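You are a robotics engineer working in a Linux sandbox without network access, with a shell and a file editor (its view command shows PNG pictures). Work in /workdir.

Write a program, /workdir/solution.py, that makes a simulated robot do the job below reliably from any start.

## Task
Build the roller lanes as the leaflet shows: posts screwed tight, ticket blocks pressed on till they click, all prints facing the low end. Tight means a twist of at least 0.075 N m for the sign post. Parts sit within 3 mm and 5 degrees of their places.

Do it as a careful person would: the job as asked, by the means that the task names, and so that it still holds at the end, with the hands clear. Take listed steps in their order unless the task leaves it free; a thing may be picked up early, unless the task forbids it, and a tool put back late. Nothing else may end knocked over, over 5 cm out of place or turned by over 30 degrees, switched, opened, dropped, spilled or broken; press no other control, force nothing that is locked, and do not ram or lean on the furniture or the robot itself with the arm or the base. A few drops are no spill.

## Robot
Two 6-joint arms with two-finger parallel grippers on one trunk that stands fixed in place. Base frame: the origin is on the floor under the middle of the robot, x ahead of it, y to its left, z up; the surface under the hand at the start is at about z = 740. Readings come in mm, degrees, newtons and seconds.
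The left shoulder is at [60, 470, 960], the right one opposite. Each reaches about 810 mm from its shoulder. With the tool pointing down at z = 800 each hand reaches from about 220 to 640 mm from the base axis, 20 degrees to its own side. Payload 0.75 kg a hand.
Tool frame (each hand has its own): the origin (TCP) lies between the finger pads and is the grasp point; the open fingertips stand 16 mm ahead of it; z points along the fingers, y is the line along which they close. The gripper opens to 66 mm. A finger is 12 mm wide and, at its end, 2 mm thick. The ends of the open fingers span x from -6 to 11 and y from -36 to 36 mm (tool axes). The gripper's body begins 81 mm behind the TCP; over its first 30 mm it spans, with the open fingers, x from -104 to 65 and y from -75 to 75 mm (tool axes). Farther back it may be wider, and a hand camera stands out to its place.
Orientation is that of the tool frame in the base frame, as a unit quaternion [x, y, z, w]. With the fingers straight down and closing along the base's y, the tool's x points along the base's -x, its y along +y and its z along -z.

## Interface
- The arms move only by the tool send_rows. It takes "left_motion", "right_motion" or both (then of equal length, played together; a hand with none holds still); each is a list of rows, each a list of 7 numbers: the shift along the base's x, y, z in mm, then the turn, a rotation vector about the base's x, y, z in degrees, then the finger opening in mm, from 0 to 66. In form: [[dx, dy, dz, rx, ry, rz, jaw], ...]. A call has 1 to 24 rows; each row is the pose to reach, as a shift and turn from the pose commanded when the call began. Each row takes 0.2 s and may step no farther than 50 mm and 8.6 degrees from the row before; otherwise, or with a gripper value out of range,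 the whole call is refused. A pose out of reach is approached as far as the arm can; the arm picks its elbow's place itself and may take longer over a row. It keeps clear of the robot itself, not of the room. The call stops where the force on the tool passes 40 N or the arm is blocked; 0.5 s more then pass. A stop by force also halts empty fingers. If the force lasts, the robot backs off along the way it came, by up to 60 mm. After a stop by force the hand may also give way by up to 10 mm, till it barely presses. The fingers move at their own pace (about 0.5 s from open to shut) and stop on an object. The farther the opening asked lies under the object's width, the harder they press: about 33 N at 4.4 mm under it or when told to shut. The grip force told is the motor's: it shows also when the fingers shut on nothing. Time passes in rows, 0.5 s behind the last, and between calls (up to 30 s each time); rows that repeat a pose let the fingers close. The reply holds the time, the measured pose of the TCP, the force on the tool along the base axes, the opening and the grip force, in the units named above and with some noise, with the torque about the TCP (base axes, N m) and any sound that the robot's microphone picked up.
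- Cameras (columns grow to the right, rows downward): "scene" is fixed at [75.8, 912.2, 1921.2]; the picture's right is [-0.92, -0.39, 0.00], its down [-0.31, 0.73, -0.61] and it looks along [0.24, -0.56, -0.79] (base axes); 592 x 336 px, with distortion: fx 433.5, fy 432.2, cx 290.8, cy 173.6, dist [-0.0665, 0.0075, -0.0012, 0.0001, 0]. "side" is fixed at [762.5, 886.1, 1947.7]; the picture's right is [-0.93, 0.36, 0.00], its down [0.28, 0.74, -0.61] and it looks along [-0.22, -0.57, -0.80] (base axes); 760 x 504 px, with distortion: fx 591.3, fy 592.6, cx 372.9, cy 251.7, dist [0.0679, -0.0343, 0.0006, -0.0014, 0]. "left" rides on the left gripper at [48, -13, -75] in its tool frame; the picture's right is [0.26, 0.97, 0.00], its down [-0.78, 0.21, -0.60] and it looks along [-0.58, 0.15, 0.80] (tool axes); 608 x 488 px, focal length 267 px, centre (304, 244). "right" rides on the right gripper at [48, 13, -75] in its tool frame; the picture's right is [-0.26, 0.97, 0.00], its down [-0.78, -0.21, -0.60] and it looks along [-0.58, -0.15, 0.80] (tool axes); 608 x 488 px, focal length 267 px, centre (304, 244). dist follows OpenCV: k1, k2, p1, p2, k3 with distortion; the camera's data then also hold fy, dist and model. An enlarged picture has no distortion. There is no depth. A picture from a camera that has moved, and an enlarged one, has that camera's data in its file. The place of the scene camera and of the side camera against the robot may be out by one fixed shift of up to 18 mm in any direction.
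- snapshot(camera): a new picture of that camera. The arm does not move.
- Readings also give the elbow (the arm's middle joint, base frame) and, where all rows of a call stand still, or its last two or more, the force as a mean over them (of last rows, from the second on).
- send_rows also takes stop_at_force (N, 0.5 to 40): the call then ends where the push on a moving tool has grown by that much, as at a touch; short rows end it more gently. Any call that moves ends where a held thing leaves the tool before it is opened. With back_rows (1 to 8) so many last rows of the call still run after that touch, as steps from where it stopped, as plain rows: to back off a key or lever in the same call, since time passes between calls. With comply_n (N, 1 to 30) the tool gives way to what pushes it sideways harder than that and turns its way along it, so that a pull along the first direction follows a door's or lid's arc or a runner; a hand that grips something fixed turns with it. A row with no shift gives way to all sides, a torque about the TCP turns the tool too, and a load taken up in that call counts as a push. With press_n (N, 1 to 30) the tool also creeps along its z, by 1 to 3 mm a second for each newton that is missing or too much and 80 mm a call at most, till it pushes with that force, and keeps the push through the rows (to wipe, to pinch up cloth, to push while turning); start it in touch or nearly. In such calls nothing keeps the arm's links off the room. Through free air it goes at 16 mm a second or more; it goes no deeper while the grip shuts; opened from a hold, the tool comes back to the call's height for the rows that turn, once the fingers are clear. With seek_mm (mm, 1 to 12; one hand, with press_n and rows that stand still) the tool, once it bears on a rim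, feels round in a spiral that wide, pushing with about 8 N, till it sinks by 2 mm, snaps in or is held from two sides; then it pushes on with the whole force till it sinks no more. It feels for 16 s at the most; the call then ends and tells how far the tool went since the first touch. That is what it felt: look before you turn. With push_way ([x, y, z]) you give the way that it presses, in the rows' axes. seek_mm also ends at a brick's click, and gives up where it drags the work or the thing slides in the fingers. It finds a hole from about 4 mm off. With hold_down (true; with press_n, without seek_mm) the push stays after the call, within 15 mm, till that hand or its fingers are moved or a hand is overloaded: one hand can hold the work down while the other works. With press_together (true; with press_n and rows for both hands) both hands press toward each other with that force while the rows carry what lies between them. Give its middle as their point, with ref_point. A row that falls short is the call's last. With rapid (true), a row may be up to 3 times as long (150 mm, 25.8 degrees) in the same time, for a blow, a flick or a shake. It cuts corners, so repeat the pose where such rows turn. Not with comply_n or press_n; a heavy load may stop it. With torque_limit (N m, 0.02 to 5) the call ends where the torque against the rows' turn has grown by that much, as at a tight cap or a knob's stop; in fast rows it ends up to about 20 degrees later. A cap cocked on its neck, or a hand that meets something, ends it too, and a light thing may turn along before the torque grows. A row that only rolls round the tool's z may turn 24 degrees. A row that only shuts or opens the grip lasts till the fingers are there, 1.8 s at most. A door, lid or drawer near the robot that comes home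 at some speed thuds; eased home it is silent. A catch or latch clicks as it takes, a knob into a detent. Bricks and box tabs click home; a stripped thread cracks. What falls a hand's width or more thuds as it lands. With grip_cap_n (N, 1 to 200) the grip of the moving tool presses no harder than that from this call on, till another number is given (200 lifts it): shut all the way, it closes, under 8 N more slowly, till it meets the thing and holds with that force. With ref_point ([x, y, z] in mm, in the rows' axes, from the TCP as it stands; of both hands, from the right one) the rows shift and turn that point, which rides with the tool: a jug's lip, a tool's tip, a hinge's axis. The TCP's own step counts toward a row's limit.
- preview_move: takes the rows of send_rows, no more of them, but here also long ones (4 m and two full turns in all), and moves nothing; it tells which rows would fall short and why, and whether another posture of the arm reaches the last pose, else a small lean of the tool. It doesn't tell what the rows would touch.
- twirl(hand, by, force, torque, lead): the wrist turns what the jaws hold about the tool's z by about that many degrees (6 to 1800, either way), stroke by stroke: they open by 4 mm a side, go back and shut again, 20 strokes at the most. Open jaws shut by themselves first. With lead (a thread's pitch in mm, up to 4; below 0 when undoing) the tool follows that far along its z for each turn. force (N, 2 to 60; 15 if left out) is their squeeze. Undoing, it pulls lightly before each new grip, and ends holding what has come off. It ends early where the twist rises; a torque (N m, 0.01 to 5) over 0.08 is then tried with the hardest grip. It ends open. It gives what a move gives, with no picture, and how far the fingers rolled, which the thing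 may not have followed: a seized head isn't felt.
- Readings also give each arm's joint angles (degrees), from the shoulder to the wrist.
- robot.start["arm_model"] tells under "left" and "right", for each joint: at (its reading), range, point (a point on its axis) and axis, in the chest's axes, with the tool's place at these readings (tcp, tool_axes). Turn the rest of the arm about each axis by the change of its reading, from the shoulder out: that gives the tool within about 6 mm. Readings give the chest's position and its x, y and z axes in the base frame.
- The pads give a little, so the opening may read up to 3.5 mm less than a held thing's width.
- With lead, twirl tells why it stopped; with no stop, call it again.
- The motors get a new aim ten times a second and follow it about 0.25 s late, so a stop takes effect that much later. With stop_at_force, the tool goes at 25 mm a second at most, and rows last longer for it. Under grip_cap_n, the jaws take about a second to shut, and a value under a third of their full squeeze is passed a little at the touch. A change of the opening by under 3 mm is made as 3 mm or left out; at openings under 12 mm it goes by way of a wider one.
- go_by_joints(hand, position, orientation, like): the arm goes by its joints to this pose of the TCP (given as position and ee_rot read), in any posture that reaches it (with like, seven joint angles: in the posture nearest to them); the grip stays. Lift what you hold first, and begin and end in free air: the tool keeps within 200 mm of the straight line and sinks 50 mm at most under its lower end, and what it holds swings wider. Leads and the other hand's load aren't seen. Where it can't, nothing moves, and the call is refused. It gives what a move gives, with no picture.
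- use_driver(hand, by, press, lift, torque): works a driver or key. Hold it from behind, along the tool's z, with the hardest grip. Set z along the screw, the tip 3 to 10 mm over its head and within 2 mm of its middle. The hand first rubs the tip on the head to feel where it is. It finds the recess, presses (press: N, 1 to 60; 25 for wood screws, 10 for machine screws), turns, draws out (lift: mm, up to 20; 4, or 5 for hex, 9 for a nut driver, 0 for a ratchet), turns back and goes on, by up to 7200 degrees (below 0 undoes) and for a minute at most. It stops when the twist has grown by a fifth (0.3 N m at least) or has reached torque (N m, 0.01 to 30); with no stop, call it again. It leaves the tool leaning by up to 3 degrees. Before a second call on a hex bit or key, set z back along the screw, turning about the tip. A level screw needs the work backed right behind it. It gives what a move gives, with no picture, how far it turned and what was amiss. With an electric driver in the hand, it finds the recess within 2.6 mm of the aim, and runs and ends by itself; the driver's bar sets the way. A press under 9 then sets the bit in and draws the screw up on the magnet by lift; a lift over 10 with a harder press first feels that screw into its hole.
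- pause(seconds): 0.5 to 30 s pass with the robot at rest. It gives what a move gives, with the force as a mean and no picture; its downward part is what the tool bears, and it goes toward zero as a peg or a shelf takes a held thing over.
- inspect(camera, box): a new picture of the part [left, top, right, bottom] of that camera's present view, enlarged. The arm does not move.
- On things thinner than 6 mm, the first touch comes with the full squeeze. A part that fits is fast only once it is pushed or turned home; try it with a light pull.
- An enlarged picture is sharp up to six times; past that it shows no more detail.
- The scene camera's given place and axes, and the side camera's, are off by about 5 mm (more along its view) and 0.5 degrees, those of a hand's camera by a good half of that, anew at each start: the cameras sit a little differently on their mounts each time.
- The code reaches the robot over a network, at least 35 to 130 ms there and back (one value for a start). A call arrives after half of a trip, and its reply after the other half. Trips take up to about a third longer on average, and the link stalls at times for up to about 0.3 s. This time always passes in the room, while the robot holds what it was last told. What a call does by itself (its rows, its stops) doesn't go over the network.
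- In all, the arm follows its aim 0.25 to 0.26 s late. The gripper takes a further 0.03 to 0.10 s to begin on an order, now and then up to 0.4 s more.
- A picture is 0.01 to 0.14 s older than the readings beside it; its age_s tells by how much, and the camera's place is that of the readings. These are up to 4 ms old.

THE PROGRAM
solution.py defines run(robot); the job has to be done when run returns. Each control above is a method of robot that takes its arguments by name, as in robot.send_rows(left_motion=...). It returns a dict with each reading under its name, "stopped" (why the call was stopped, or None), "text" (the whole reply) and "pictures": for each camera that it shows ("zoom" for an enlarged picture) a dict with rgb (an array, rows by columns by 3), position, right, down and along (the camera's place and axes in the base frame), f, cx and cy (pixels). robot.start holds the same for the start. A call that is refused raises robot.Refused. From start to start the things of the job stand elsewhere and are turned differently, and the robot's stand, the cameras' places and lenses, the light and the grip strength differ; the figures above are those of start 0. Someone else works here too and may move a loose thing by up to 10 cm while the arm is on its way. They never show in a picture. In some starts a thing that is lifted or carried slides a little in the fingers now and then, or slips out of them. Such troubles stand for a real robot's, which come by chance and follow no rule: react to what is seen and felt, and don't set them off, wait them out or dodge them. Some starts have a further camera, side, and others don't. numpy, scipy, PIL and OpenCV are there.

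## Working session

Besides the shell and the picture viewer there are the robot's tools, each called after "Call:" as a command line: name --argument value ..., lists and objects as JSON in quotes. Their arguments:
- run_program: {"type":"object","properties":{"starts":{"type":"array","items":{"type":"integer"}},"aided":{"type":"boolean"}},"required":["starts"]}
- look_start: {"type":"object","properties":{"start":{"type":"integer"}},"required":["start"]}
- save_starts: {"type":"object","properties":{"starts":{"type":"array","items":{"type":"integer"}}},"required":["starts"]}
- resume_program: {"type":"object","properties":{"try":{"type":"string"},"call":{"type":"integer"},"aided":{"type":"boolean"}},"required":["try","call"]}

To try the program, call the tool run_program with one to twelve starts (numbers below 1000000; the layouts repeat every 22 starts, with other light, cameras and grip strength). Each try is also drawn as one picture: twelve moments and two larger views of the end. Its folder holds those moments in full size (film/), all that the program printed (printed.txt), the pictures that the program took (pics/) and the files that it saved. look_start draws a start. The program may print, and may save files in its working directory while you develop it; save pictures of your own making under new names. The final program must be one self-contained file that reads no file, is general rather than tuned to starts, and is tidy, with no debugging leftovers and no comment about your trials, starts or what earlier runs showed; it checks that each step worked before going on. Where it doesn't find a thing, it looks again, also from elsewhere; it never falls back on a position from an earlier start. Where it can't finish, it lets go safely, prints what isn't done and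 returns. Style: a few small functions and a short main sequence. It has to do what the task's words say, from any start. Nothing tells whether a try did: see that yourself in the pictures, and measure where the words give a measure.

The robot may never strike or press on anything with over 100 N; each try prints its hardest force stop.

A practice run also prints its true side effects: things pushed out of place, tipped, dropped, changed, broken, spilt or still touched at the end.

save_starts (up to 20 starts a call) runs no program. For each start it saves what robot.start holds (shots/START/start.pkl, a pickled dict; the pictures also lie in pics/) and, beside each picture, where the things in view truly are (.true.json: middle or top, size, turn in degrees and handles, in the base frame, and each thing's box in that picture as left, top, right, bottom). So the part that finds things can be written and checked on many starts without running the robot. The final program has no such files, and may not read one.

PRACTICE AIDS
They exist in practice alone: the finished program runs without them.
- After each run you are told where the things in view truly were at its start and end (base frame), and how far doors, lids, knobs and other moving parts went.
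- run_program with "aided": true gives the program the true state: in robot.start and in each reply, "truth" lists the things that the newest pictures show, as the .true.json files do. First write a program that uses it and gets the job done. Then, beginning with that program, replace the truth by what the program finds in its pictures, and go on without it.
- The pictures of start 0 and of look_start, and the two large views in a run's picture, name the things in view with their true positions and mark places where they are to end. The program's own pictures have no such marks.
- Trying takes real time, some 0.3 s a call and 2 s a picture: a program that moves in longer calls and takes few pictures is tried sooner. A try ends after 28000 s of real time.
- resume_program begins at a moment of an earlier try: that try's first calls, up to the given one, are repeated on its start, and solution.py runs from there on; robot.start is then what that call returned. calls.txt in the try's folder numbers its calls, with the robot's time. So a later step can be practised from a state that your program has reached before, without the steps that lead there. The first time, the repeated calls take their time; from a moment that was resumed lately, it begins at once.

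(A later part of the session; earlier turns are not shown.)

```bash
cd /workdir && cat src/h_find.py src/i_plan.py
```

```text
# ---------------------------------------------------------------- finding things

SURE, LIKELY = 0.9, 0.66


def mosaic(views, colours, z):
    """How much of some colours the views show over each cell of the table, at a height."""
    total, weight, grid = 0.0, 1e-16, np.float32(GRID + z * UP)
    for view in views:
        into = np.float32(inverse(view.camera))
        seen = cv2.transform(grid, into[:3])
        at = np.float32(view.pixels(seen))
        masks = np.uint8(np.dstack([view.clear, np.any([view.colours[colour] for colour in colours], 0)]))
        clear, coloured = cv2.split(cv2.remap(masks, at, None, cv2.INTER_NEAREST))
        trust = clear * (seen[..., 2] > 15) / np.einsum("ijk,ijk->ij", seen, seen) ** 2
        total, weight = total + trust * coloured, weight + trust
    return np.float32(total / weight)


def patches(mask, least, area):
    """The parts of a mask that are at least so wide and so large."""
    wide = grown(1 - grown(1 - np.uint8(mask), least / 2), least / 2)
    _, labels, stats, _ = cv2.connectedComponentsWithStats(wide)
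    return wide * (stats[labels, cv2.CC_STAT_AREA] * CELL ** 2 > area)


def filled(points, size=SIZE):
    return cv2.fillConvexPoly(np.zeros(size[::-1], np.float32), cv2.convexHull(np.int32(points)), 1)


def best_cover(mask, points):
    """The flat pose at which the outline of some points covers a mask best, with least of the mask around it."""
    half, best = int(length(points[:, :2]).max() / CELL) + 8, (-np.inf, None)
    for yaw in np.arange(0, 180, 6):
        inside = filled(np.rint(carry(flat(0, 0, 0, yaw), points)[:, :2] / CELL + half), (2 * half + 1,) * 2)
        around = grown(inside, 14) - grown(inside, 4)
        score = cv2.filter2D(mask, -1, inside / inside.sum() - 0.8 * around / around.sum(), borderType=0)
        at = np.unravel_index(score.argmax(), score.shape)
        if score[at] > best[0]:
            best = score[at], flat(*GRID[at], yaw)
    return best


def facing(camera, place, mark):
    """How squarely a camera looks at a mark."""
    middle, across, up, _ = mark
    return unit(carry(inverse(place), camera[:3, 3]) - middle) @ unit(np.cross(across, up))


def marks_agree(view, kind, place):
    """From 1 down to -1 for each mark in view: whether prints and holes show where they should, and only there."""
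    total, grid = 0.0, lattice((1, 1), (15, 15))
    for mark in kind.marks:
        middle, across, up, sign = mark
        seen = carry(inverse(view.camera) @ place, middle + grid @ [across, up])
        shown = view.shows(seen)
        if facing(view.camera, place, mark) > 0.3 and shown.mean() > 0.75:
            light = view.pick(view.smooth, view.pixels(seen[shown]))[:, :2].sum(1)
            ramp = np.c_[grid[shown], np.ones(len(light))]
            share, faint = (50, 0.45) if kind.name == "header" else (12, 0.11)
            dim, bright = np.percentile(light / (ramp @ np.linalg.lstsq(ramp, light, rcond=None)[0]), [share, 85])
            total += sign * np.clip(1.8 * ((1 - dim / bright) / faint - 1), -1, 1)
    return total


def best_fit(views, shape, guess, lattices, spread, hiders=(), reaches=(10, 6, 4, 3, 2, 2)):
    """The best fit from a guess and from scans round it, which grow wider while no fit is good."""
    fits = [Fit(views, shape, guess, spread, reaches, hiders)]
    for steps in lattices:
        fits += [Fit(views, shape, start, spread, reaches, hiders) for start in scan(views[0], shape, guess, steps, hiders)]
        best = max(fits, key=lambda fit: fit.count * fit.share)
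        if best.share > 0.68:
            break
    return best


def consensus(views, kind, shape, base, rest, hiders):
    """How well the nearest views show a thing that rests near a base, and the pose that they give it."""
    def worth(view):
        seen = carry(inverse(view.camera) @ base @ rest, shape.cloud)
        return view.shows(seen).mean() ** 2 / length(seen).mean()

    views, steps = sorted(views, key=worth)[-3:], lattice((10, 10, 0, 0, 0, 4), (9, 9, 1, 1, 1, 3))
    fits = [best_fit([view], shape.at(rest), base, [steps], (4, 4, 3, 1, 2, 3), hiders, (5, 3, 2)) for view in views]
    weights = np.array([fit.count * fit.share for fit in fits]) + 1e-6
    shares = [fit.share + 0.1 * marks_agree(view, kind, fit.place @ rest) for view, fit in zip(views, fits)]
    step = np.average([step_of(inverse(base) @ fit.place) for fit in fits], 0, weights)
    return np.average(shares, weights=weights), stepped(base, step) @ rest


def locate(views, kind, shape, count, free, ground, hiders):
    """Scores and places for so many things of a kind on the free cells of the table, or for as many as show."""
    outlines, places = [carry(rest, kind.shape.cloud) for rest in kind.rests], []
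    masks = [mosaic(views, kind.colours, TABLE + np.clip(14, top / 2, top)) for top in np.max(outlines, 1)[:, 2]]
    for _ in range(count + 3):
        found = []
        for rest, points, mask in zip(kind.rests, outlines, masks):
            cover, where = best_cover(mask * free, points)
            covered = filled(cells(carry(where, points)))
            for flip in (0, 180) if cover > 0.3 else ():
                base = where @ flat(0, 0, np.average(ground, weights=covered), flip)
                share, place = consensus(views, kind, shape, base, rest, hiders)
                found.append((share + 0.2 * cover - kind.unusual * (rest is not kind.rests[0]), place, covered))
        if not found or sum(score > SURE for score, _ in places) == count:
            break
        score, place, covered = max(found, key=lambda f: f[0])
        free = free * (1 - grown(covered, 2))
        places.append((score, place))
    say("  locate", kind.name, np.array([score for score, _ in places]))
    return [(score, place) for score, place in sorted(places, key=lambda p: -p[0])[:count] if score > LIKELY]


def unexplained(view, colour, things, free):
    """What speaks for a stray part at each pixel over the free cells: its colour, and edges; known parts count little."""
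    into, ends = inverse(view.camera), GRID[::50, ::50].reshape(-1, 3) + TABLE * UP
    ends = ends[carry(into, ends)[:, 2] > 50]
    warp = cv2.findHomography(np.float32(cells(ends)), view.pixels(carry(into, ends)))[0]
    seen = view.clear * cv2.warpPerspective(np.float32(free), warp, tuple(view.size))
    parts = sum(view.cover(thing.shape, into @ thing.place) for thing in things if thing.kind.entry)
    known = cv2.dilate(np.uint8(parts), np.ones((5, 5))) > 0
    coloured = cv2.dilate(cv2.erode(np.uint8(view.colours[colour]), np.ones((3, 3))), np.ones((7, 7)))
    return np.float32([seen * np.where(known, 0.2 * coloured, 1.3 * coloured - 0.3),
                       seen * np.where(known, 0.3, 1) * length(view.slopes)]).transpose(1, 2, 0)


def twins(kind, place):
    """The poses that give a part much the same outline: rolled round its length, and end for end."""
    across, _, along = np.eye(3)[np.argsort(np.ptp(kind.shape.cloud, axis=0))]
    return (place @ spins(along, 45)[:, None] @ spins(across, 180)).reshape(-1, 4, 4)


def breed(views, signs, kind, tops, spots, turns, spreads, edges):
    """Evolves lines of poses of a part that rests on some tops; gives the best of each line and how well it shows."""
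    draw = np.random.default_rng(0)
    points = draw.choice(kind.shape.cloud, 70)
    weights = np.c_[kind.painted.distance(points) < 0.1, np.full(len(points), edges)] / len(points)
    for spread in spreads:
        cloud = (points - kind.pivot) @ turns.swapaxes(-1, -2) + spots[..., None, :]
        gap = (cloud[..., 2] - under(tops, cloud)).min(-1)
        fall = (gap - gap.clip(0, 6))[..., None] * UP
        cloud, spots = cloud - fall[..., None, :], spots - fall
        shown = sum(view.pick(cv2.GaussianBlur(sign, (0, 0), spread / 2), view.pixels(carry(inverse(view.camera), cloud)))
                    for view, sign in zip(views, signs))
        scores = (shown * weights).sum((-2, -1)) * np.exp(-((spots[..., 2] - under(tops, spots)) / 70) ** 2)
        best = np.arange(len(scores))[:, None], np.argsort(-scores)[:, np.arange(250) % min(scores.shape[1], 25)]
        spots, turns = spots[best], turns[best]
        found = sorted(zip(scores.max(1), map(pose, spots[:, 0], turns[:, 0])), key=lambda find: -find[0])
        noise = draw.normal(0, spread, (2, *spots.shape)) * draw.uniform(size=(*spots.shape[:2], 1))
        spots, turns = spots + noise[0], turn(1.5 * noise[1].reshape(-1, 3)).reshape(turns.shape) @ turns
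    return found


def hunt(views, kind, things, free):
    """Rough poses for a part where most of its colour is unexplained."""
    signs, tops = [unexplained(view, kind.colours[0], things, free) for view in views], -grown(-heights(things), 4)
    spots = GRID[free * grown(tops, 50) > TABLE]
    turns = Rotation.random(30000, 0).as_matrix().reshape(15, -1, 3, 3)
    score, place = breed(views, signs, kind, tops, np.random.default_rng(0).choice(spots, turns.shape[:2]), turns, (12, 10, 8), 0)[0]
    say("  hunt", kind.name, "%.2f" % score, place[:3, 3])
    if score < 0.2:
        return []
    turns = turns[:, :600]
    place = breed(views, signs, kind, tops, np.tile(place[:3, 3], (15, 600, 1)), turns, (10, 8, 6, 5, 4, 3), 0.5)[0][1]
    lines = twins(kind, place)[:, None]
    found = breed(views, signs, kind, tops, lines[..., :3, 3], lines[..., :3, :3], (8, 6, 5, 4, 3, 3, 2, 2), 2)
    return [place @ pose(-kind.pivot) for _, place in found[:8]]


def make_out(views, kind, guesses, hiders):
    """How well the views show a part in the best of some rough poses, and the pose that they give it."""
    def worth(view):
        return len(view.samples(kind.shape, guesses[0], hiders)[0])

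    near, centred = sorted(views, key=worth)[-5:], kind.shape.at(pose(-kind.middle))
    fits = [Fit(near, centred, guess @ pose(kind.middle), (4, 4, 4, 6, 6, 6), (10, 6, 4, 3), hiders) for guess in guesses]
    place = max(fits, key=lambda fit: fit.count * fit.share).place
    base = flat(*place[:3, 3], yaw_of(place))
    return consensus(near, kind, kind.shape, base, inverse(base) @ place @ pose(-kind.middle), hiders)


# ---------------------------------------------------------------- planning

Grip = namedtuple("Grip", "arm k nudge opening")
DEAR = 7.0
NUDGES = np.array(list(itertools.product((0, -15, 15, -30, 30, -45, 45), (0, -8, 8, -20, 20, -32, 32, -44, 44, -54, 54))))


def strain(arm, tools, lift=0.0):
    """What tool poses cost an arm: leaning, the ends of its range and earlier mishaps count, out of reach is endless."""
    lean, costs = angle(tools[..., :3, 2], -UP), np.full(tools.shape[:-2], np.inf)
    near = (lean < 75) & (arm.stretch(tools) < REACH)
    if near.any():
        spare = np.minimum(arm.spare(tools[near]), arm.spare(pose(lift * UP) @ tools[near]) + 3)
        far = (arm.stretch(tools[near]) - 560).clip(0)
        costs[near] = np.where(spare > 3, (lean[near] / 40) ** 2 + (far / 40) ** 2 + 6 / spare.clip(1), np.inf)
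    for mishap in arm.mishaps:
        costs += 2.5 * (length((tools - mishap)[..., :3, 3]) < 90) * (abs(tools - mishap)[..., :3, :3].max((-2, -1)) < 0.3)
    return costs


def cheapest(costs, limit=DEAR):
    """The indices of an array's entries under a limit, the least first."""
    under = np.argwhere(costs < limit)
    return [tuple(index) for index in under[np.argsort(costs[costs < limit], kind="stable")]]


def raised(arm, tool, by):
    """A pose higher up, drawn in toward the shoulder as far as the reach needs it."""
    tool = shifted(tool, by * UP)
    inward = unit((arm.shoulder - tool[:3, 3]) * [1, 1, 0])
    while arm.stretch(tool) > REACH - 2 and length((arm.shoulder - tool[:3, 3])[:2]) > 200:
        tool = shifted(tool, 2 * inward)
    return tool


def askew(kind, place, k, nudge):
    """The tool poses of some grips, turned about the point held: round the upright, and rolled across the jaws."""
    tools, points = place @ kind.grips[k], carry(place, kind.points[k])
    tools[..., :3, 3] -= points
    tools[..., :3, :] = turn(nudge[0] * UP) @ turn(nudge[1] * unit(np.cross(tools[..., :3, 1], UP))) @ tools[..., :3, :]
    tools[..., :3, 3] += points
    return tools


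class Takes:
    """The ways for an arm to take a part. A loose part may be met askew, as the closing fingers swing it into line."""

    def __init__(self, arm, thing, relief, nudged):
        self.arm, self.thing, self.relief = arm, thing, relief
        kind, place = thing.kind, thing.place
        self.nudges = NUDGES if nudged and not thing.fixture else NUDGES[:1]
        self.costs = np.full((len(self.nudges), len(kind.grips)), np.inf)
        axes = place[2, :3] @ kind.grips[:, :3, :3]
        ks = np.flatnonzero((axes[:, 2] < -0.2) & (abs(axes[:, 1]) < 0.6))
        for costs, nudge in zip(self.costs, self.nudges):
            costs[ks] = strain(arm, askew(kind, place, ks, nudge), 10) + kind.costs[ks] + length(nudge) / 20

    def grip(self, n, k):
        """This way as a grip, or None where the hand has no room."""
        kind, place, nudge = self.thing.kind, self.thing.place, self.nudges[n]
        tool, slant = askew(kind, place, k, nudge), 0.6 * abs(nudge[0]) + 0.4 * abs(nudge[1]) * (kind.name != "roller")
        for play, least in ((12, -2.5), (5, -3)) if n else ((12, 0.5),):
            opening = kind.opening(k, play + round(slant))
            if (self.relief.admits(tool, opening, least) and self.relief.admits(backed(tool, 20), opening) and kind.fits(k)
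                    and (not n or self.swings(tool, opening, k, nudge))):
                return Grip(self.arm, k, nudge, opening)

    def swings(self, tool, opening, k, nudge):
        """Whether the fingers get round the part as it lies, and it has room to swing into line."""
        kind, place = self.thing.kind, self.thing.place
        swung = carry(askew(kind, place, k, nudge * [1, 0]) @ inverse(kind.grips[k]), kind.shape.cloud)
        return self.relief.room(swung[swung[:, 2] > TABLE + 12], 2) > -8 and apart(hand(opening), tool, kind.shape, place) > 1.4


class Sets:
    """What it costs an arm to set a part down, in each grip, at the best of some places."""

    def __init__(self, arm, kind, places, relief):
        self.arm, self.kind, self.places, self.relief = arm, kind, places, relief
        self.costs = strain(arm, places[:, None] @ kind.grips, kind.entry + 15) + kind.costs
        self.least, self.tried = self.costs.min(0, initial=np.inf), set()

    def cost(self, k):
        while (n := self.costs[:, k].argmin(), k) not in self.tried and self.costs[n, k] < DEAR:
            self.tried.add((n, k))
            tool, opening = self.places[n] @ self.kind.grips[k], self.kind.opening(k, 7)
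            free = self.relief.admits(tool, opening) and self.kind.fits(k)
            self.costs[n, k] += 0.7 * (not self.relief.admits(tool, opening, 3, 4)) if free else np.inf
        self.least[k] = self.costs[n, k] if self.costs[n, k] < DEAR else np.inf
        return self.least[k]


class Relay:
    """What it costs an arm to hand a part on to the arm that sets it down, in each grip."""

    def __init__(self, arm, onward):
        self.arm, self.kind, self.onward, self.relief = arm, onward.kind, onward, onward.relief
        self.least, self.known = self.kind.costs + onward.least.min() + 2.5, {}

    def cost(self, k):
        kind = self.kind
        if kind.likeness[k] not in self.known and len(self.known) < 100 and kind.fits(k):
            self.known[kind.likeness[k]] = 2 + meeting(self.arm, inverse(kind.grips[k]), kind.widths[k], self.onward, 3, 7)[0]
        return self.known.get(kind.likeness[k], np.inf)


@lru_cache(maxsize=2)
def offers(arm):
    """Tool poses in which an arm can hold a part out to the other one, and their costs."""
    tools = np.array([pointing((x, arm.sign * 15, 985), heading, lean, -arm.sign * toward) for x in (270, 350)
                      for heading in range(0, 360, 20) for lean in (15, 35, 55, 72) for toward in range(0, 181, 30)])
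    spare = np.minimum(arm.spare(tools), arm.spare(tools @ pose((0, 0, -60))))
    return tools[spare > 8], 6 / spare[spare > 8]


def meeting(giver, hold, width, onward, tries=15, clear=5):
    """The best way to pass a held part to the other hand: its cost, the giver's pose and the taker's grip."""
    taker, kind, (tools, costs), best = onward.arm, onward.kind, offers(giver), (np.inf, None, None)
    takings = hold @ kind.grips
    splay = angle(takings[:, :3, 2], Z)
    elsewhere = length(carry(hold, kind.points) - (2.5, 0, 8)) > 2 * clear
    awkward = np.where(elsewhere & (splay > 55), ((splay - 100) / 60) ** 2, np.inf)
    for k, in cheapest(awkward + onward.least, 2 * DEAR)[:600]:
        if awkward[k] + onward.least[k] > best[0] or not tries:
            break
        room = apart(hand(round(width)), np.eye(4), hand(kind.opening(k)), takings[k])
        if room > clear and apart(hand(round(width)), np.eye(4), hand(66), backed(takings[k], 55)) > clear + 2:
            spare = np.minimum(taker.spare(tools @ takings[k]), taker.spare(tools @ backed(takings[k], 70)))
            gap = giver.sign * (tools @ [0, 0, -HAND, 1] - tools @ takings[k] @ [0, 0, -HAND, 1])[:, 1]
            total = np.where((spare > 8) & (gap > 170), costs + 6 / spare.clip(1) + 60 / gap.clip(1), np.inf) + awkward[k]
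            free = (n for n, in cheapest(total) if onward.relief.admits(tools[n], width, 30)
                    and onward.relief.admits(tools[n] @ takings[k], 66, 30))
            n = next(free, None)
            cost = np.inf if n is None else total[n] + onward.cost(k) + max(7 - room, 0)
            tries -= cost < np.inf
            if cost < best[0]:
                best = cost, tools[n], k
    return best


def plan(take, onward, limit):
    """The cost and the grip of the cheapest way under a limit to take a part and pass it on, or set it down."""
    best, floor = (limit, None), take.costs + onward.least
    for n, k in cheapest(floor, limit):
        if floor[n, k] > best[0] - 0.3:
            break
        grip = take.grip(n, k) if take.costs[n, k] + onward.least[k] < best[0] else None
        if grip and take.costs[n, k] + onward.cost(k) < best[0]:
            best = take.costs[n, k] + onward.cost(k), grip
    return best


def travel(arm, goal, relief, load):
    """Swings an arm to a pose, over or round whatever is in between."""
    points = np.vstack([fingers(round(arm.width)).cloud[::3], PALM_POINTS, load[::2]])
    ends = [relief.room(carry(tool, points)) for tool in (arm.tool, goal)]
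    asides = [(0, up) for up in range(0, 300, 50)] + [(90, 0), (90, 90)]
    for away, back in sorted(itertools.product(asides, repeat=2), key=np.sum):
        marks = [raised(arm, backed(tool, by), up) for tool, (by, up) in ((arm.tool, away), (goal, back)) if by or up]
        joints = arm.joints(np.array([arm.tool, *marks, goal]))
        path = np.vstack([np.linspace(a, b, 14) for a, b in zip(joints, joints[1:])])
        if (all(arm.spare(mark) > 0 for mark in marks)
                and all(relief.room(carry(arm.forward(q), points)) > min(25, min(ends) - 3) for q in path)):
            return arm.swing(*marks, goal)
    raise Trouble("no free way for the %s hand" % arm.side)
```

```bash
cd /workdir && cat src/j_bench.py
```

```text
# ---------------------------------------------------------------- knowing the table

SEATS = {"holder": {"rail": [flat(x, 0, 0) for x in (0, 50, 100)], "post": [flat(x, 40, 0) for x in (160, 215)],
                    "stop": [flat(185, y, -12) for y in (-35, -85)]},
         "deck": {"post": [flat(x, STUD_LINE, 0) for x in LANES], "rail": [flat(x, 0, 0) for x in RAIL_LINES],
                  "roller": [flat(x, *axle) for axle in AXLES for x in LANES],
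                  "yellow block": [flat(LANES[0], PIN_LINE, 0)], "orange block": [flat(LANES[1], PIN_LINE, 0)],
                  "stop": [flat(x, STOP_LINE, 6) for x in LANES], "header": [flat(0, STUD_LINE, 100)]}}
COUNTS = {"deck": 1, "mat": 1, "holder": 1, "yellow block": 1, "orange block": 1, "header": 1, "roller": 8,
          "rail": 3, "post": 2, "stop": 2}
SURVEY = [(270, 430, 0), (420, 430, 0), (500, 420, 22), (480, 150, 22), (410, 160, 0), (270, 150, 0)]


class Bench:
    """The two arms and all that is known of the table."""

    def __init__(self, robot):
        self.robot, self.arms = robot, [Arm(robot, "left"), Arm(robot, "right")]
        self.things, self.lost, self.ground, self.table, self.troubles = [], {}, TABLE, None, 0

    def other(self, arm):
        return self.arms[arm is self.arms[0]]

    def all(self, name):
        return [thing for thing in self.things if thing.kind.name == name]

    def one(self, name):
        for thing in self.all(name):
            return thing
        raise Trouble("the %s is not to be seen" % name)

    def seats(self, fixture):
        """A fixture's seats in the leaflet's order, the far ones of a step first: the kind, the seat and what is in it."""
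        for name, seats in SEATS[fixture.kind.name].items():
            for seat in sorted(seats, key=lambda seat: -(fixture.place @ seat)[0, 3]):
                there = (thing for thing in self.all(name) if thing.fixture is fixture and abs(thing.local - seat)[:3, 3].max() < 1)
                yield KINDS[name], seat, next(there, None)

    def forget(self, thing):
        self.things.remove(thing)
        self.lost[thing.kind.name] = thing.middle

    def held(self, arm):
        return next((thing for thing in self.things if thing.fixture is arm), None)

    def lying(self, *without):
        return [thing for thing in self.things if thing not in without and thing.fixture not in (*self.arms, *without)]

    def loose(self):
        return [thing for thing in self.things if thing.kind.entry and not thing.fixture]

    def relief(self, *without):
        return Relief(self.lying(*without), self.ground)

    def hiders(self, near, *without):
        return [(thing.shape, thing.place) for thing in self.lying(*without) if length(thing.middle - near) < 200]

    def whole(self, fixture, *without):
        """A fixture's shape with all that sits in it."""
        return sum((thing.shape.at(thing.local) for thing in self.things
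                    if thing.fixture is fixture and thing not in without), fixture.shape)

    def go(self, arm, goal):
        other, load = self.other(arm), self.held(arm)
        aloft = [(hand(round(other.width)), other.tool)] + [(t.shape, t.place) for t in self.things if t.fixture is other]
        travel(arm, goal, Relief(self.lying(), self.ground, aloft),
               carry(load.local, load.shape.cloud) if load else np.empty((0, 3)))

    def park(self, arm):
        if length(arm.miss(arm.home)) > 30:
            self.go(arm, arm.home)


def snap(arm, part=None):
    reply = arm.robot.inspect(camera=arm.side, box=list(part)) if part else arm.robot.snapshot(camera=arm.side)
    return View(arm, reply["pictures"]["zoom" if part else arm.side])


def level(where, z):
    return flat(*where[:2, 3], z, yaw_of(where))


def viewpoint(arm, target, heading, lean, toward, distance):
    """A tool pose whose camera sees a target over the finger tips."""
    tool = pointing((0, 0, 0), heading, lean, toward)
    return shifted(tool, target - tool[:3, :3] @ (arm.lens[:3, 3] + distance * unit([-0.32, 0.08 * arm.sign, 1])))


def tour(bench, poses):
    """Pictures from some poses for each arm, while the other one keeps away."""
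    views = []
    for arm in bench.arms:
        bench.park(bench.other(arm))
        for tool in poses(arm):
            bench.go(arm, tool)
            views.append(snap(arm).behind(bench.held(arm)))
    return views


def overview(bench):
    """Pictures of the whole table, from other headings when a trouble persists."""
    heading = (0, 0, 20, -20, 10)[bench.troubles]
    return tour(bench, lambda arm: [raised(arm, pointing((x, arm.sign * y, 1090), heading, lean), 0) for x, y, lean in SURVEY])


def table_in(views):
    """The cells that show wood, and those of the whole table top."""
    wood = mosaic(views, ["wood"], TABLE) > 0.5
    return wood, filled(np.argwhere(patches(wood, 14, 16000))[:, ::-1])


def round_about(arm, deck):
    """Ten unlike poses from which an arm's camera sees the deck."""
    draws = np.random.default_rng(2).uniform((-50, -50, -200, 0, -110, 230), (50, 50, 70, 35, 20, 400), (1500, 6))
    tools = (viewpoint(arm, deck[:3, 3] + (x, y, 0), arm.sign * heading, lean, arm.sign * toward, distance)
             for x, y, heading, lean, toward, distance in draws)
    tools = itertools.islice((tool for tool in tools if tool[2, 3] > 930 and tool[0, 3] < 600 and arm.spare(tool) > 8), 10)
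    return sorted(tools, key=lambda tool: arm.joints(tool)[5])


def learn_arms(bench, views):
    """Calibrates both arms on the deck, which some first views show."""
    outline = carry(KINDS["deck"].rests[0], DECK.cloud)
    deck = level(best_cover(mosaic(views, KINDS["deck"].colours, DECK_TOP) * table_in(views)[1], outline)[1], DECK_TOP)
    views, free = tour(bench, lambda arm: round_about(arm, deck)), (20, 20, 20, 5, 5, 5)
    for steps in (lattice((48, 48, 0, 0, 0, 8), (29, 29, 1, 1, 1, 5)), lattice((12, 12, 0, 0, 0, 2), (9, 9, 1, 1, 1, 3))):
        fits = [best_fit([view], DECK, deck, [steps], free, reaches=(16, 10, 6, 4, 3, 2, 2)) for view in views]
        turned = [Fit([view], DECK, fit.place @ flat(0, 0, 0, 180), free, (4, 3, 2)) for view, fit in zip(views, fits)]
        say("  flip", sum(fit.count for fit in fits), sum(fit.count for fit in turned), np.array([fit.share for fit in fits]))
        if sum(fit.count for fit in turned) > sum(fit.count for fit in fits):
            fits, deck = turned, deck @ flat(0, 0, 0, 180)
        sights = [sight_of(view, fit) for view, fit in zip(views, fits) if fit.share > 0.6]
        if min(sum(view.arm is arm for view, _, _ in sights) for arm in bench.arms) < 3:
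            raise Trouble("the deck is not to be seen")
        deck, misses = calibrate(bench.arms, sights, deck)
        say("  calibrated", misses)


def take_stock(bench, views):
    """Finds the fixtures, the loose parts and, as rising ground, whatever else stands on the table.

    It gives the finds that are in doubt.
    """
    wood, bench.table = table_in(views)
    free, ground, doubtful = bench.table, heights([]), []
    bench.things = [thing for thing in bench.things if thing.fixture or thing.kind.name in ("deck", "holder")]
    for name, count in COUNTS.items():
        kind, known = KINDS[name], bench.all(name)
        if name == "yellow block":
            strange = patches(free * ~wood * (grown(ground, 10) == TABLE), 60, 20000)
            bench.ground = TABLE + 2 * CELL * cv2.distanceTransform(strange, cv2.DIST_L2, 3)
            free = bench.table * (1 - grown(strange, 6))
        if name in ("deck", "holder"):
            find_fixture(bench, views, kind, free * (ground == TABLE))
        elif count > len(known):
            taken = heights([thing for thing in bench.lying() if thing.kind.name != "mat"]) > TABLE
            hiders = [(thing.shape, thing.place) for thing in bench.lying()]
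            for score, place in locate(views, kind, kind.shape, count - len(known), free * ~taken, ground, hiders):
                (doubtful if score < SURE and kind.entry else bench.things).append(Thing(kind, place))
        if name in ("deck", "mat", "holder"):
            ground = heights(bench.all(name), ground)
    return doubtful


def find_fixture(bench, views, kind, free):
    if not bench.all(kind.name):
        bench.things.append(Thing(kind, np.eye(4)))
        if kind.name == "holder":
            bench.things += [Thing(part, seat, bench.things[-1]) for part, seat, _ in bench.seats(bench.things[-1])]
    fixture = bench.one(kind.name)
    places = locate(views, kind, bench.whole(fixture), 1, free, heights([]), ())
    if not places:
        raise Trouble("the %s is not to be seen" % kind.name)
    fixture.local = level(places[0][1], DECK_TOP if kind.name == "deck" else HOLDER_TOP)


def find_stray(bench, views, kind, doubtful, near):
    """Looks for a missing part among doubtful finds, in the empty seats and on top of the things near by."""
    things, free = bench.lying(), bench.table * (grown(bench.ground, 30) == TABLE) * near
    hiders = [(thing.shape, thing.place) for thing in things]
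    homes = [Thing(kind, seat, fixture) for fixture in map(bench.one, SEATS)
             for part, seat, there in bench.seats(fixture) if part is kind and not there]
    homes += [thing for thing in doubtful if thing.kind is kind and thing not in things]
    found = [make_out(views, kind, [thing.place], hiders) for thing in homes]
    for _ in range(2):
        if guesses := hunt(views, kind, things, free):
            found.append(make_out(views, kind, guesses, hiders))
            things.append(Thing(kind, found[-1][1]))
    score, place = max(found, key=lambda find: find[0], default=(0, np.eye(4)))
    say("  stray", kind.name, "%.2f" % score, carry(place, kind.middle), np.array([score for score, _ in found]))
    show(sorted(views, key=lambda view: len(view.samples(kind.shape, place, hiders)[0]))[-2:], [(kind.shape, place)], hiders)
    if score > LIKELY:
        bench.things.append(next((home for home in homes if kind.sits(place, home.place)), Thing(kind, place, stray=True)))


def find_missing(bench, views, doubtful):
    """Looks for missing parts from all sides: first round where they were last seen, then everywhere."""
    for name, count in COUNTS.items():
        if KINDS[name].entry and count > len(bench.all(name)):
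            lost = bench.lost.get(name) if bench.troubles < 3 else None
            spot = flat(*(bench.one("deck").middle if lost is None else lost)[:2], DECK_TOP)
            more = tour(bench, lambda arm: [raised(arm, tool, 70) for tool in round_about(arm, spot)[::2]])
            near = lost is None or length((GRID - lost)[..., :2]) < 220
            for _ in range(count - len(bench.all(name))):
                find_stray(bench, views + more, KINDS[name], doubtful, near)


def wider_view(bench, view, shape, place):
    """A picture from a pose near by that shows more of a shape; the hand comes back after it."""
    arm, here, trial = view.arm, view.tool, copy(view)

    def worth(tool):
        trial.read = arm.joints(tool) - arm.offsets
        shown = min(len(trial.samples(shape, place)[0]), 450)
        return shown - length((tool - here)[:3, 3]) / 2 - 4 * length(turn_of(tool @ inverse(here)))

    tools = [shifted(here, step[:3] + 80 * UP) @ pose(by=step[3] * Y) for step in lattice((80, 80, 25, 20), (3, 3, 2, 3))]
    bench.go(arm, max((tool for tool in tools if arm.spare(tool) > 3), key=worth, default=here))
    view = snap(arm).behind(bench.held(arm))
    bench.go(arm, here)
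    return view


def sight_fixture(bench, view, fixture):
    """A fixture's pose as a hand's camera shows it, which cancels the arm's own error there."""
    shape, views = bench.whole(fixture), [view.behind(bench.held(view.arm))]
    if len(views[0].samples(shape, fixture.place)[0]) < 220:
        views.insert(0, wider_view(bench, views[0], shape, fixture.place))
    lattices = lattice((9, 9, 0, 0, 0, 2), (9, 9, 1, 1, 1, 3)), lattice((21, 21, 0, 0, 0, 7), (17, 17, 1, 1, 1, 9))
    fit = best_fit(views, shape, fixture.place, lattices, (2, 2, 2, 0.6, 0.6, 0.8))
    say("  fixture", fixture.kind.name, len(views), "%.2f" % fit.share, fit.count, step_of(inverse(fixture.place) @ fit.place), fit.doubt)
    show(views, [(shape, fit.place)])
    if fit.share < 0.4:
        raise Trouble("the %s is not where it was" % fixture.kind.name)
    fixture.local = level(fit.place, fixture.local[2, 3])
    return fit.place


def sight_part(views, thing, hiders, spread=(4, 4, 2.5, 1.5, 1.5, 4)):
    """The pose of a loose part, or of one in the other hand."""
    guess = flat(*thing.middle, yaw_of(thing.place))
    shape = thing.shape.at(inverse(guess) @ thing.place)
    fit = best_fit(views, shape, guess, [lattice((10, 10, 0, 0, 0, 8), (11, 11, 1, 1, 1, 5))], spread, hiders, (8, 5, 3, 2, 2))
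    say("  part", thing.kind.name, "%.2f" % fit.share, fit.count, step_of(inverse(guess) @ fit.place), fit.doubt)
    show(views, [(shape, fit.place)], hiders)
    if fit.share < 0.4:
        raise Trouble("the %s is not where it was" % thing.kind.name)
    return fit.place @ inverse(guess) @ thing.place


def sight_held(views, thing):
    """Finds where a part really sits in the fingers: they centre it, but it can slide along the pads and swing."""
    if views[0].width < 1.2:
        raise Trouble("the %s has slipped out" % thing.kind.name)
    thing.local = stepped(np.eye(4), step_of(thing.local @ thing.grip) * [1, 0, 1, 0, 1, 0]) @ inverse(thing.grip)
    shape, tool = thing.shape.at(thing.local), views[0].tool
    lattices = lattice((10, 0, 8, 0, 14, 0), (17, 1, 9, 1, 23, 1)), lattice((22, 0, 14, 0, 45, 0), (23, 1, 13, 1, 31, 1))
    fit = best_fit(views, shape, tool, lattices, (3, 0.6, 3, 0.8, 4, 0.8))
    say("  held", thing.kind.name, "%.2f" % fit.share, fit.count, step_of(inverse(views[0].tool) @ fit.place), fit.doubt)
    show(views, [(shape, fit.place)])
    if fit.share < 0.4:
        raise Trouble("the %s can't be made out in the hand" % thing.kind.name)
    thing.local = inverse(tool) @ fit.place @ thing.local


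def examine(bench, thing):
    """Reads from close by which way round a printed part lies."""
    kind, relief, looks = thing.kind, bench.relief(), []
    pairs = list(zip(kind.marks[::2], kind.marks[1::2]))
    for arm, heading, lean, toward in itertools.product(bench.arms, range(0, 360, 30), (0, 20, 40), range(0, 360, 45)):
        tool = viewpoint(arm, thing.middle, heading, lean, toward, 230)
        square = min(max(facing(tool @ arm.lens, thing.place, mark) for mark in pair) for pair in pairs)
        if square > 0.35 and arm.spare(tool) > 6 and relief.admits(tool, 66, 25):
            looks.append((min(square, 0.65) - strain(arm, tool) / 20, arm, tool))
    for _, arm, tool in sorted(looks, key=lambda look: -look[0])[:40:min(len(looks) // 4 + 1, 10)]:
        bench.park(bench.other(arm))
        bench.go(arm, tool)
        column, row = carry(inverse(arm.lens) @ inverse(arm.tool), thing.middle)[:2] * 267 / 220 + (304, 244)
        half = 30 + 1.2 * length(kind.shape.cloud - kind.middle).max()
        view = snap(arm, np.clip([column - half, row - half, column + half, row + half], 0, [608, 488] * 2).astype(int).tolist())
        place = sight_part([view], thing, bench.hiders(thing.middle, thing))
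        pivot = np.mean([mark[0] for mark in kind.marks[:2]], 0)
        twins = [place @ about(pivot, by) for by in (0 * Z, 180 * Z, 180 * X, 180 * Y)[:2 * len(pairs)]]
        scores = [marks_agree(view, kind, twin) for twin in twins]
        say("  marks", np.array(scores))
        if max(scores) > max(len(pairs) - 0.5, sorted(scores)[-2] + 1):
            thing.local, thing.examined = twins[np.argmax(scores)], True
            return
    raise Trouble("the print of the %s can't be made out" % kind.name)
```

```bash
cd /workdir && cat src/k_skills.py
```

```text
# ---------------------------------------------------------------- handling

BETWEEN = (152, 70, 456, 314)


def withdraw(arm):
    arm.line(backed(arm.tool, 20), pace=6)
    arm.line(raised(arm, arm.tool, 50))


def close_on(arm, tool, opening, width, name, askance=0):
    """Moves in along the fingers and shuts them on something of a known width."""
    arm.grip(opening)
    arm.line(backed(tool, 16), pace=15)
    arm.approach(backed(tool, 12), within=0.8, tries=4, way=tool[:3, 2])
    arm.advance(backed(tool, 12), tool, 5)
    say("  at grip", arm.miss(tool))
    if length(arm.miss(tool)) > 7:
        raise Trouble("something is in the way to the %s" % name)
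    if length(arm.miss(tool)) > 1.5:
        arm.advance(arm.tool, tool, 2)
        say("  at grip again", arm.miss(tool))
    arm.grip(0)
    state(arm, "  shut")
    if not max(width - 4, 1.2) < arm.width < width + 2.5 + askance / 3:
        raise Trouble("the fingers missed the %s" % name)


def pick(bench, thing, grip):
    """Looks at a part, takes it and lifts it. A grip from aslant goes down till a finger touches the table."""
    arm, kind, relief, holder = grip.arm, thing.kind, bench.relief(), thing.fixture
    hovers = (raised(arm, backed(askew(kind, thing.place, grip.k, grip.nudge), 55), up) for up in range(0, 200, 15))
    bench.park(bench.other(arm))
    arm.grip(66)
    bench.go(arm, next(tool for tool in hovers if relief.admits(tool, 66, 8)))
    if holder:
        place = sight_fixture(bench, snap(arm), holder) @ thing.local
    else:
        place = thing.local = sight_part([snap(arm)], thing, bench.hiders(thing.middle, thing))
    tool = askew(kind, place, grip.k, grip.nudge)
    room = bench.relief(thing).room(carry(tool, fingers(grip.opening).cloud), 0)
    sink = np.clip(room + 1, 0, 3) if grip.nudge[1] and room < 6 else 0
    bench.forget(thing)
    close_on(arm, shifted(tool, -sink * UP), grip.opening, kind.widths[grip.k], kind.name, length(grip.nudge))
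    bench.things.append(thing)
    thing.fixture, thing.grip, thing.stray = arm, kind.grips[grip.k], False
    thing.local = inverse(thing.grip) if grip.nudge.any() else inverse(arm.tool) @ place
    arm.line(raised(arm, arm.tool, min(kind.entry + 12, 24) if holder else 12), pace=4)
    state(arm, "  lifted")
    arm.line(raised(arm, arm.tool, 40))
    if grip.nudge.any():
        sight_held([snap(arm)], thing)


def hand_over(bench, thing, offer, k, taker):
    giver, kind = thing.fixture, thing.kind
    bench.park(taker)
    bench.go(giver, offer)
    sight_held([snap(giver)], thing)
    taker.grip(66)
    bench.go(taker, backed(thing.place @ kind.grips[k], 55))
    place = sight_part([snap(taker)], thing, [(hand(round(giver.width)), giver.tool)], (4, 4, 4, 1.5, 1.5, 1.5))
    close_on(taker, place @ kind.grips[k], kind.opening(k), kind.widths[k], kind.name)
    thing.local, thing.fixture, thing.grip = inverse(taker.tool) @ place, taker, kind.grips[k]
    giver.grip(min(giver.width + 16, 66))
    giver.line(backed(giver.tool, 60), pace=10)
    state(taker, "  has it")
    bench.park(giver)


def best_place(arm, thing, places, relief):
    """Of some places for a held part, the one that suits the hand best, and its cost."""
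    tools = places @ inverse(thing.local)
    costs, opening = strain(arm, tools, thing.kind.entry + 15), min(round(arm.width) + 6, 66)
    for margin, least, toll in ((2, 0.5, 0), (0, -1.5, 2)):
        for n, in cheapest(costs, DEAR + 2):
            if relief.admits(tools[n], opening, least, margin):
                return places[n], costs[n] + toll
    return None, np.inf


def lower(arm, tool, point, height, push=0):
    """Comes in line over a pose and goes down in stages till the hand is held up; gives the height that is left."""
    arm.line(shifted(tool, (height + 11) * UP))
    arm.approach(shifted(tool, height * UP), point)
    say("  over", arm.miss(shifted(tool, height * UP), point), turn_of(tool @ inverse(arm.tool)))
    stages = np.linspace(height, -3, int(height / 7) + 2)
    for above, below in zip(stages, stages[1:]):
        arm.advance(shifted(tool, above * UP), shifted(tool, below * UP), 3)
        say("    stage %.1f" % below, arm.miss(shifted(tool, below * UP), point), arm.force)
        if -arm.miss(tool, point)[2] > below + (4 if arm.force[2] > 5 else 9):
            break
    if push:
        arm.press(-push * UP, point)
    state(arm, "  lowered %s" % arm.miss(tool, point))
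    return -arm.miss(tool, point)[2]


def insert(bench, thing, seat, aside):
    """Carries a held part over its seat on the deck, lowers it and lets go; gives whether it went in."""
    arm, kind, deck, relief = thing.fixture, thing.kind, bench.one("deck"), bench.relief()
    bench.go(arm, raised(arm, deck.place @ seat @ inverse(thing.local), kind.entry + 25))
    views = [snap(arm, BETWEEN), snap(arm)]
    sight_held(views, thing)
    place = sight_fixture(bench, views[1], deck) @ pose((*aside, 0)) @ seat
    if best_place(arm, thing, place[None], relief)[0] is None:
        return False
    tool, arm.snapped = place @ inverse(thing.local), False
    if lower(arm, tool, thing.local[:3, 3], kind.entry + 3, kind.push) > kind.home:
        show([snap(arm)], [])
        arm.relax()
        arm.line(shifted(tool, (kind.entry + 12) * UP), pace=5)
        return False
    thing.local, thing.fixture, thing.fast = seat, deck, arm.snapped
    let_go(arm, relief)
    check_seat(bench, arm, thing)
    return True


def check_seat(bench, arm, thing):
    view = snap(arm)
    seat = sight_fixture(bench, view, thing.fixture) @ thing.local
    hiders = [(bench.whole(thing.fixture, thing), seat @ inverse(thing.local))]
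    fit = Fit([view], thing.shape, seat, (1, 1, 4, 2, 2, 2), (8, 5, 3, 2, 2), hiders)
    say("  seat", thing.kind.name, "%.2f" % fit.share, fit.count, step_of(inverse(seat) @ fit.place), fit.doubt)
    show([view], [(thing.shape, fit.place)], hiders)
    if not thing.fast and (fit.share < 0.45 or (abs(step_of(inverse(seat) @ fit.place)) > (2.5, 2.5, 5, 4.5, 4.5, 4.5)).any()):
        bench.forget(thing)
        raise Trouble("the %s doesn't sit well" % thing.kind.name)


def let_go(arm, relief):
    openings = [min(round(arm.width) + play, 66) for play in (14, 11, 8)]
    arm.relax()
    arm.grip(next((opening for opening in openings if relief.admits(arm.tool, opening, -1)), openings[-1]))
    withdraw(arm)


def free_spots(bench, thing, arm, avoid=0):
    """Flat poses on the table, near an arm, that leave a part well away from all else."""
    near_deck = grown(heights(bench.all("deck")), 50) > TABLE
    taken = (heights(bench.lying(thing), bench.ground) > TABLE) | (bench.table == 0) | (avoid > 0) | near_deck
    room = CELL * cv2.distanceTransform(np.uint8(~taken), cv2.DIST_L2, 5)
    spots = GRID[::10, ::10][room[::10, ::10] > length(thing.shape.cloud - thing.kind.middle).max() + 20]
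    spots = spots[np.argsort(abs(length((spots - arm.shoulder)[:, :2]) - 400) + length((spots - thing.middle)[:, :2]) / 4)]
    return np.reshape([flat(*spot[:2], TABLE, yaw) for spot in spots[:12] for yaw in range(0, 360, 45)], (-1, 4, 4))


def lay_down(bench, thing, place):
    arm, relief = thing.fixture, bench.relief()
    bench.go(arm, raised(arm, place @ inverse(thing.local), 35))
    with suppress(Trouble):
        sight_held([snap(arm)], thing)
    lower(arm, place @ inverse(thing.local), thing.local[:3, 3], 8)
    thing.local, thing.fixture = shifted(place, (thing.place - place)[:3, 3] * [1, 1, 0]), None
    let_go(arm, relief)


def get_rid_of(bench, thing):
    """Lays a held part on the table in any way that the grip allows."""
    ways = (np.array(thing.kind.rests)[:, None] @ thing.kind.same).reshape(-1, 1, 4, 4)
    places = (free_spots(bench, thing, thing.fixture) @ ways).reshape(-1, 4, 4)
    place, _ = best_place(thing.fixture, thing, places, bench.relief())
    if place is None:
        raise Trouble("no room to lay the %s down" % thing.kind.name)
    lay_down(bench, thing, place)


def in_the_way(bench, thing):
    """The loose part that lies most in the way of the nearer hand."""
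    shoulder = min((arm.shoulder for arm in bench.arms), key=lambda shoulder: length(shoulder - thing.middle))
    front = thing.middle + 60 * unit((shoulder - thing.middle) * [1, 1, 0])
    return min((other for other in bench.loose() if other is not thing), default=None,
               key=lambda other: length(carry(other.place, other.shape.cloud) - front).min())


def move_aside(bench, thing, ways=None, avoid=0, others=2):
    """Takes a part and lays it down elsewhere, if need be after some others; gives whether that could be done.

    It comes to lie in one of some ways, or else as it lies now.
    """
    rest = inverse(flat(*thing.middle[:2], carry(thing.place, thing.shape.cloud)[:, 2].min())) @ thing.place
    spots = np.vstack([free_spots(bench, thing, arm, avoid) for arm in bench.arms])
    places = np.vstack([spots @ way for way in ways or (thing.kind.rests if thing.stray else [rest])])
    sets = [Sets(arm, thing.kind, places, bench.relief(thing)) for arm in bench.arms]
    _, grip = choose(bench, [thing], sets)
    if grip:
        pick(bench, thing, grip)
        lay_down(bench, thing, ready(bench, thing, sets))
        return True
    other = others and in_the_way(bench, thing)
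    return bool(other) and move_aside(bench, other, None, avoid, 0) and move_aside(bench, thing, ways, avoid, others - 1)


def choose(bench, things, sets):
    """The part that is easiest to bring to a place and its first grip, if there is one."""
    ways, best = [sets], (2 * DEAR, things[0], None)
    for _ in range(2):
        ways.append([Relay(arm, onward) for arm, onward in zip(bench.arms, ways[-1][::-1])])
    for nudged, hops, enough in ((0, 0, 1.2), (0, 1, 3.5), (1, 0, 4), (1, 1, 6), (0, 2, 9), (1, 2, 12)):
        for thing, onward in itertools.product(things, ways[hops]):
            if best[0] > enough:
                cost, grip = plan(Takes(onward.arm, thing, bench.relief(thing), nudged), onward, best[0])
                best = (cost, thing, grip) if grip else best
    if best[2]: say("plan", best[1].kind.name, best[1].middle, "%.1f" % best[0], best[2].arm.side, best[2].nudge, step_of(best[1].kind.grips[best[2].k]))
    return best[1:]


def ready(bench, thing, sets):
    """Passes a held part between the hands till one can set it down well; gives the place for that."""
    for passes in range(4):
        arm = thing.fixture
        place, cost = best_place(arm, thing, sets[0].places, sets[0].relief)
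        own, other = sets[::arm.sign]
        ways = (meeting(arm, thing.local, arm.width, onward) for onward in (other, Relay(other.arm, own)))
        way = next((way for way in ways if way[0] + 2 < cost), None) if cost > 3.5 and passes < 3 else None
        if not way:
            break
        say("hand over", cost, way[0], step_of(way[1]), step_of(thing.kind.grips[way[2]]))
        hand_over(bench, thing, *way[1:], other.arm)
    if place is None:
        get_rid_of(bench, thing)
        raise Trouble("the %s can't be set down in this grip" % thing.kind.name)
    say("insert", arm.side, "%.1f" % cost)
    return place


def install(bench, kind, seat):
    """Brings a part of a kind into a seat on the deck, by way of the other hand if need be."""
    deck = bench.one("deck")
    base = inverse(deck.place)
    things = [thing for thing in bench.all(kind.name) if thing.fixture is not deck]
    if not things:
        raise Trouble("a %s is missing" % kind.name)
    strays = [thing for thing in things if thing.stray]
    sets = [Sets(arm, kind, deck.place @ seat @ kind.same, bench.relief(*strays)) for arm in bench.arms]
    thing = next((thing for thing in things if thing.fixture in bench.arms), None)
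    if not thing:
        for unread in (thing for thing in things if not thing.examined):
            examine(bench, unread)
        thing, grip = choose(bench, strays or things, sets)
        if not grip:
            moved = move_aside(bench, thing, kind.rests[:1])
            raise Trouble("the %s lay badly" % kind.name if moved else "the %s is out of reach" % kind.name)
        pick(bench, thing, grip)
    for aside in ((0, 0), (1, 0), (-1, 0), (0, 2), (0, -2), (2, 0), (-2, 0)):
        if insert(bench, thing, base @ ready(bench, thing, sets), aside):
            return
    raise Trouble("the %s doesn't go in" % kind.name)
```

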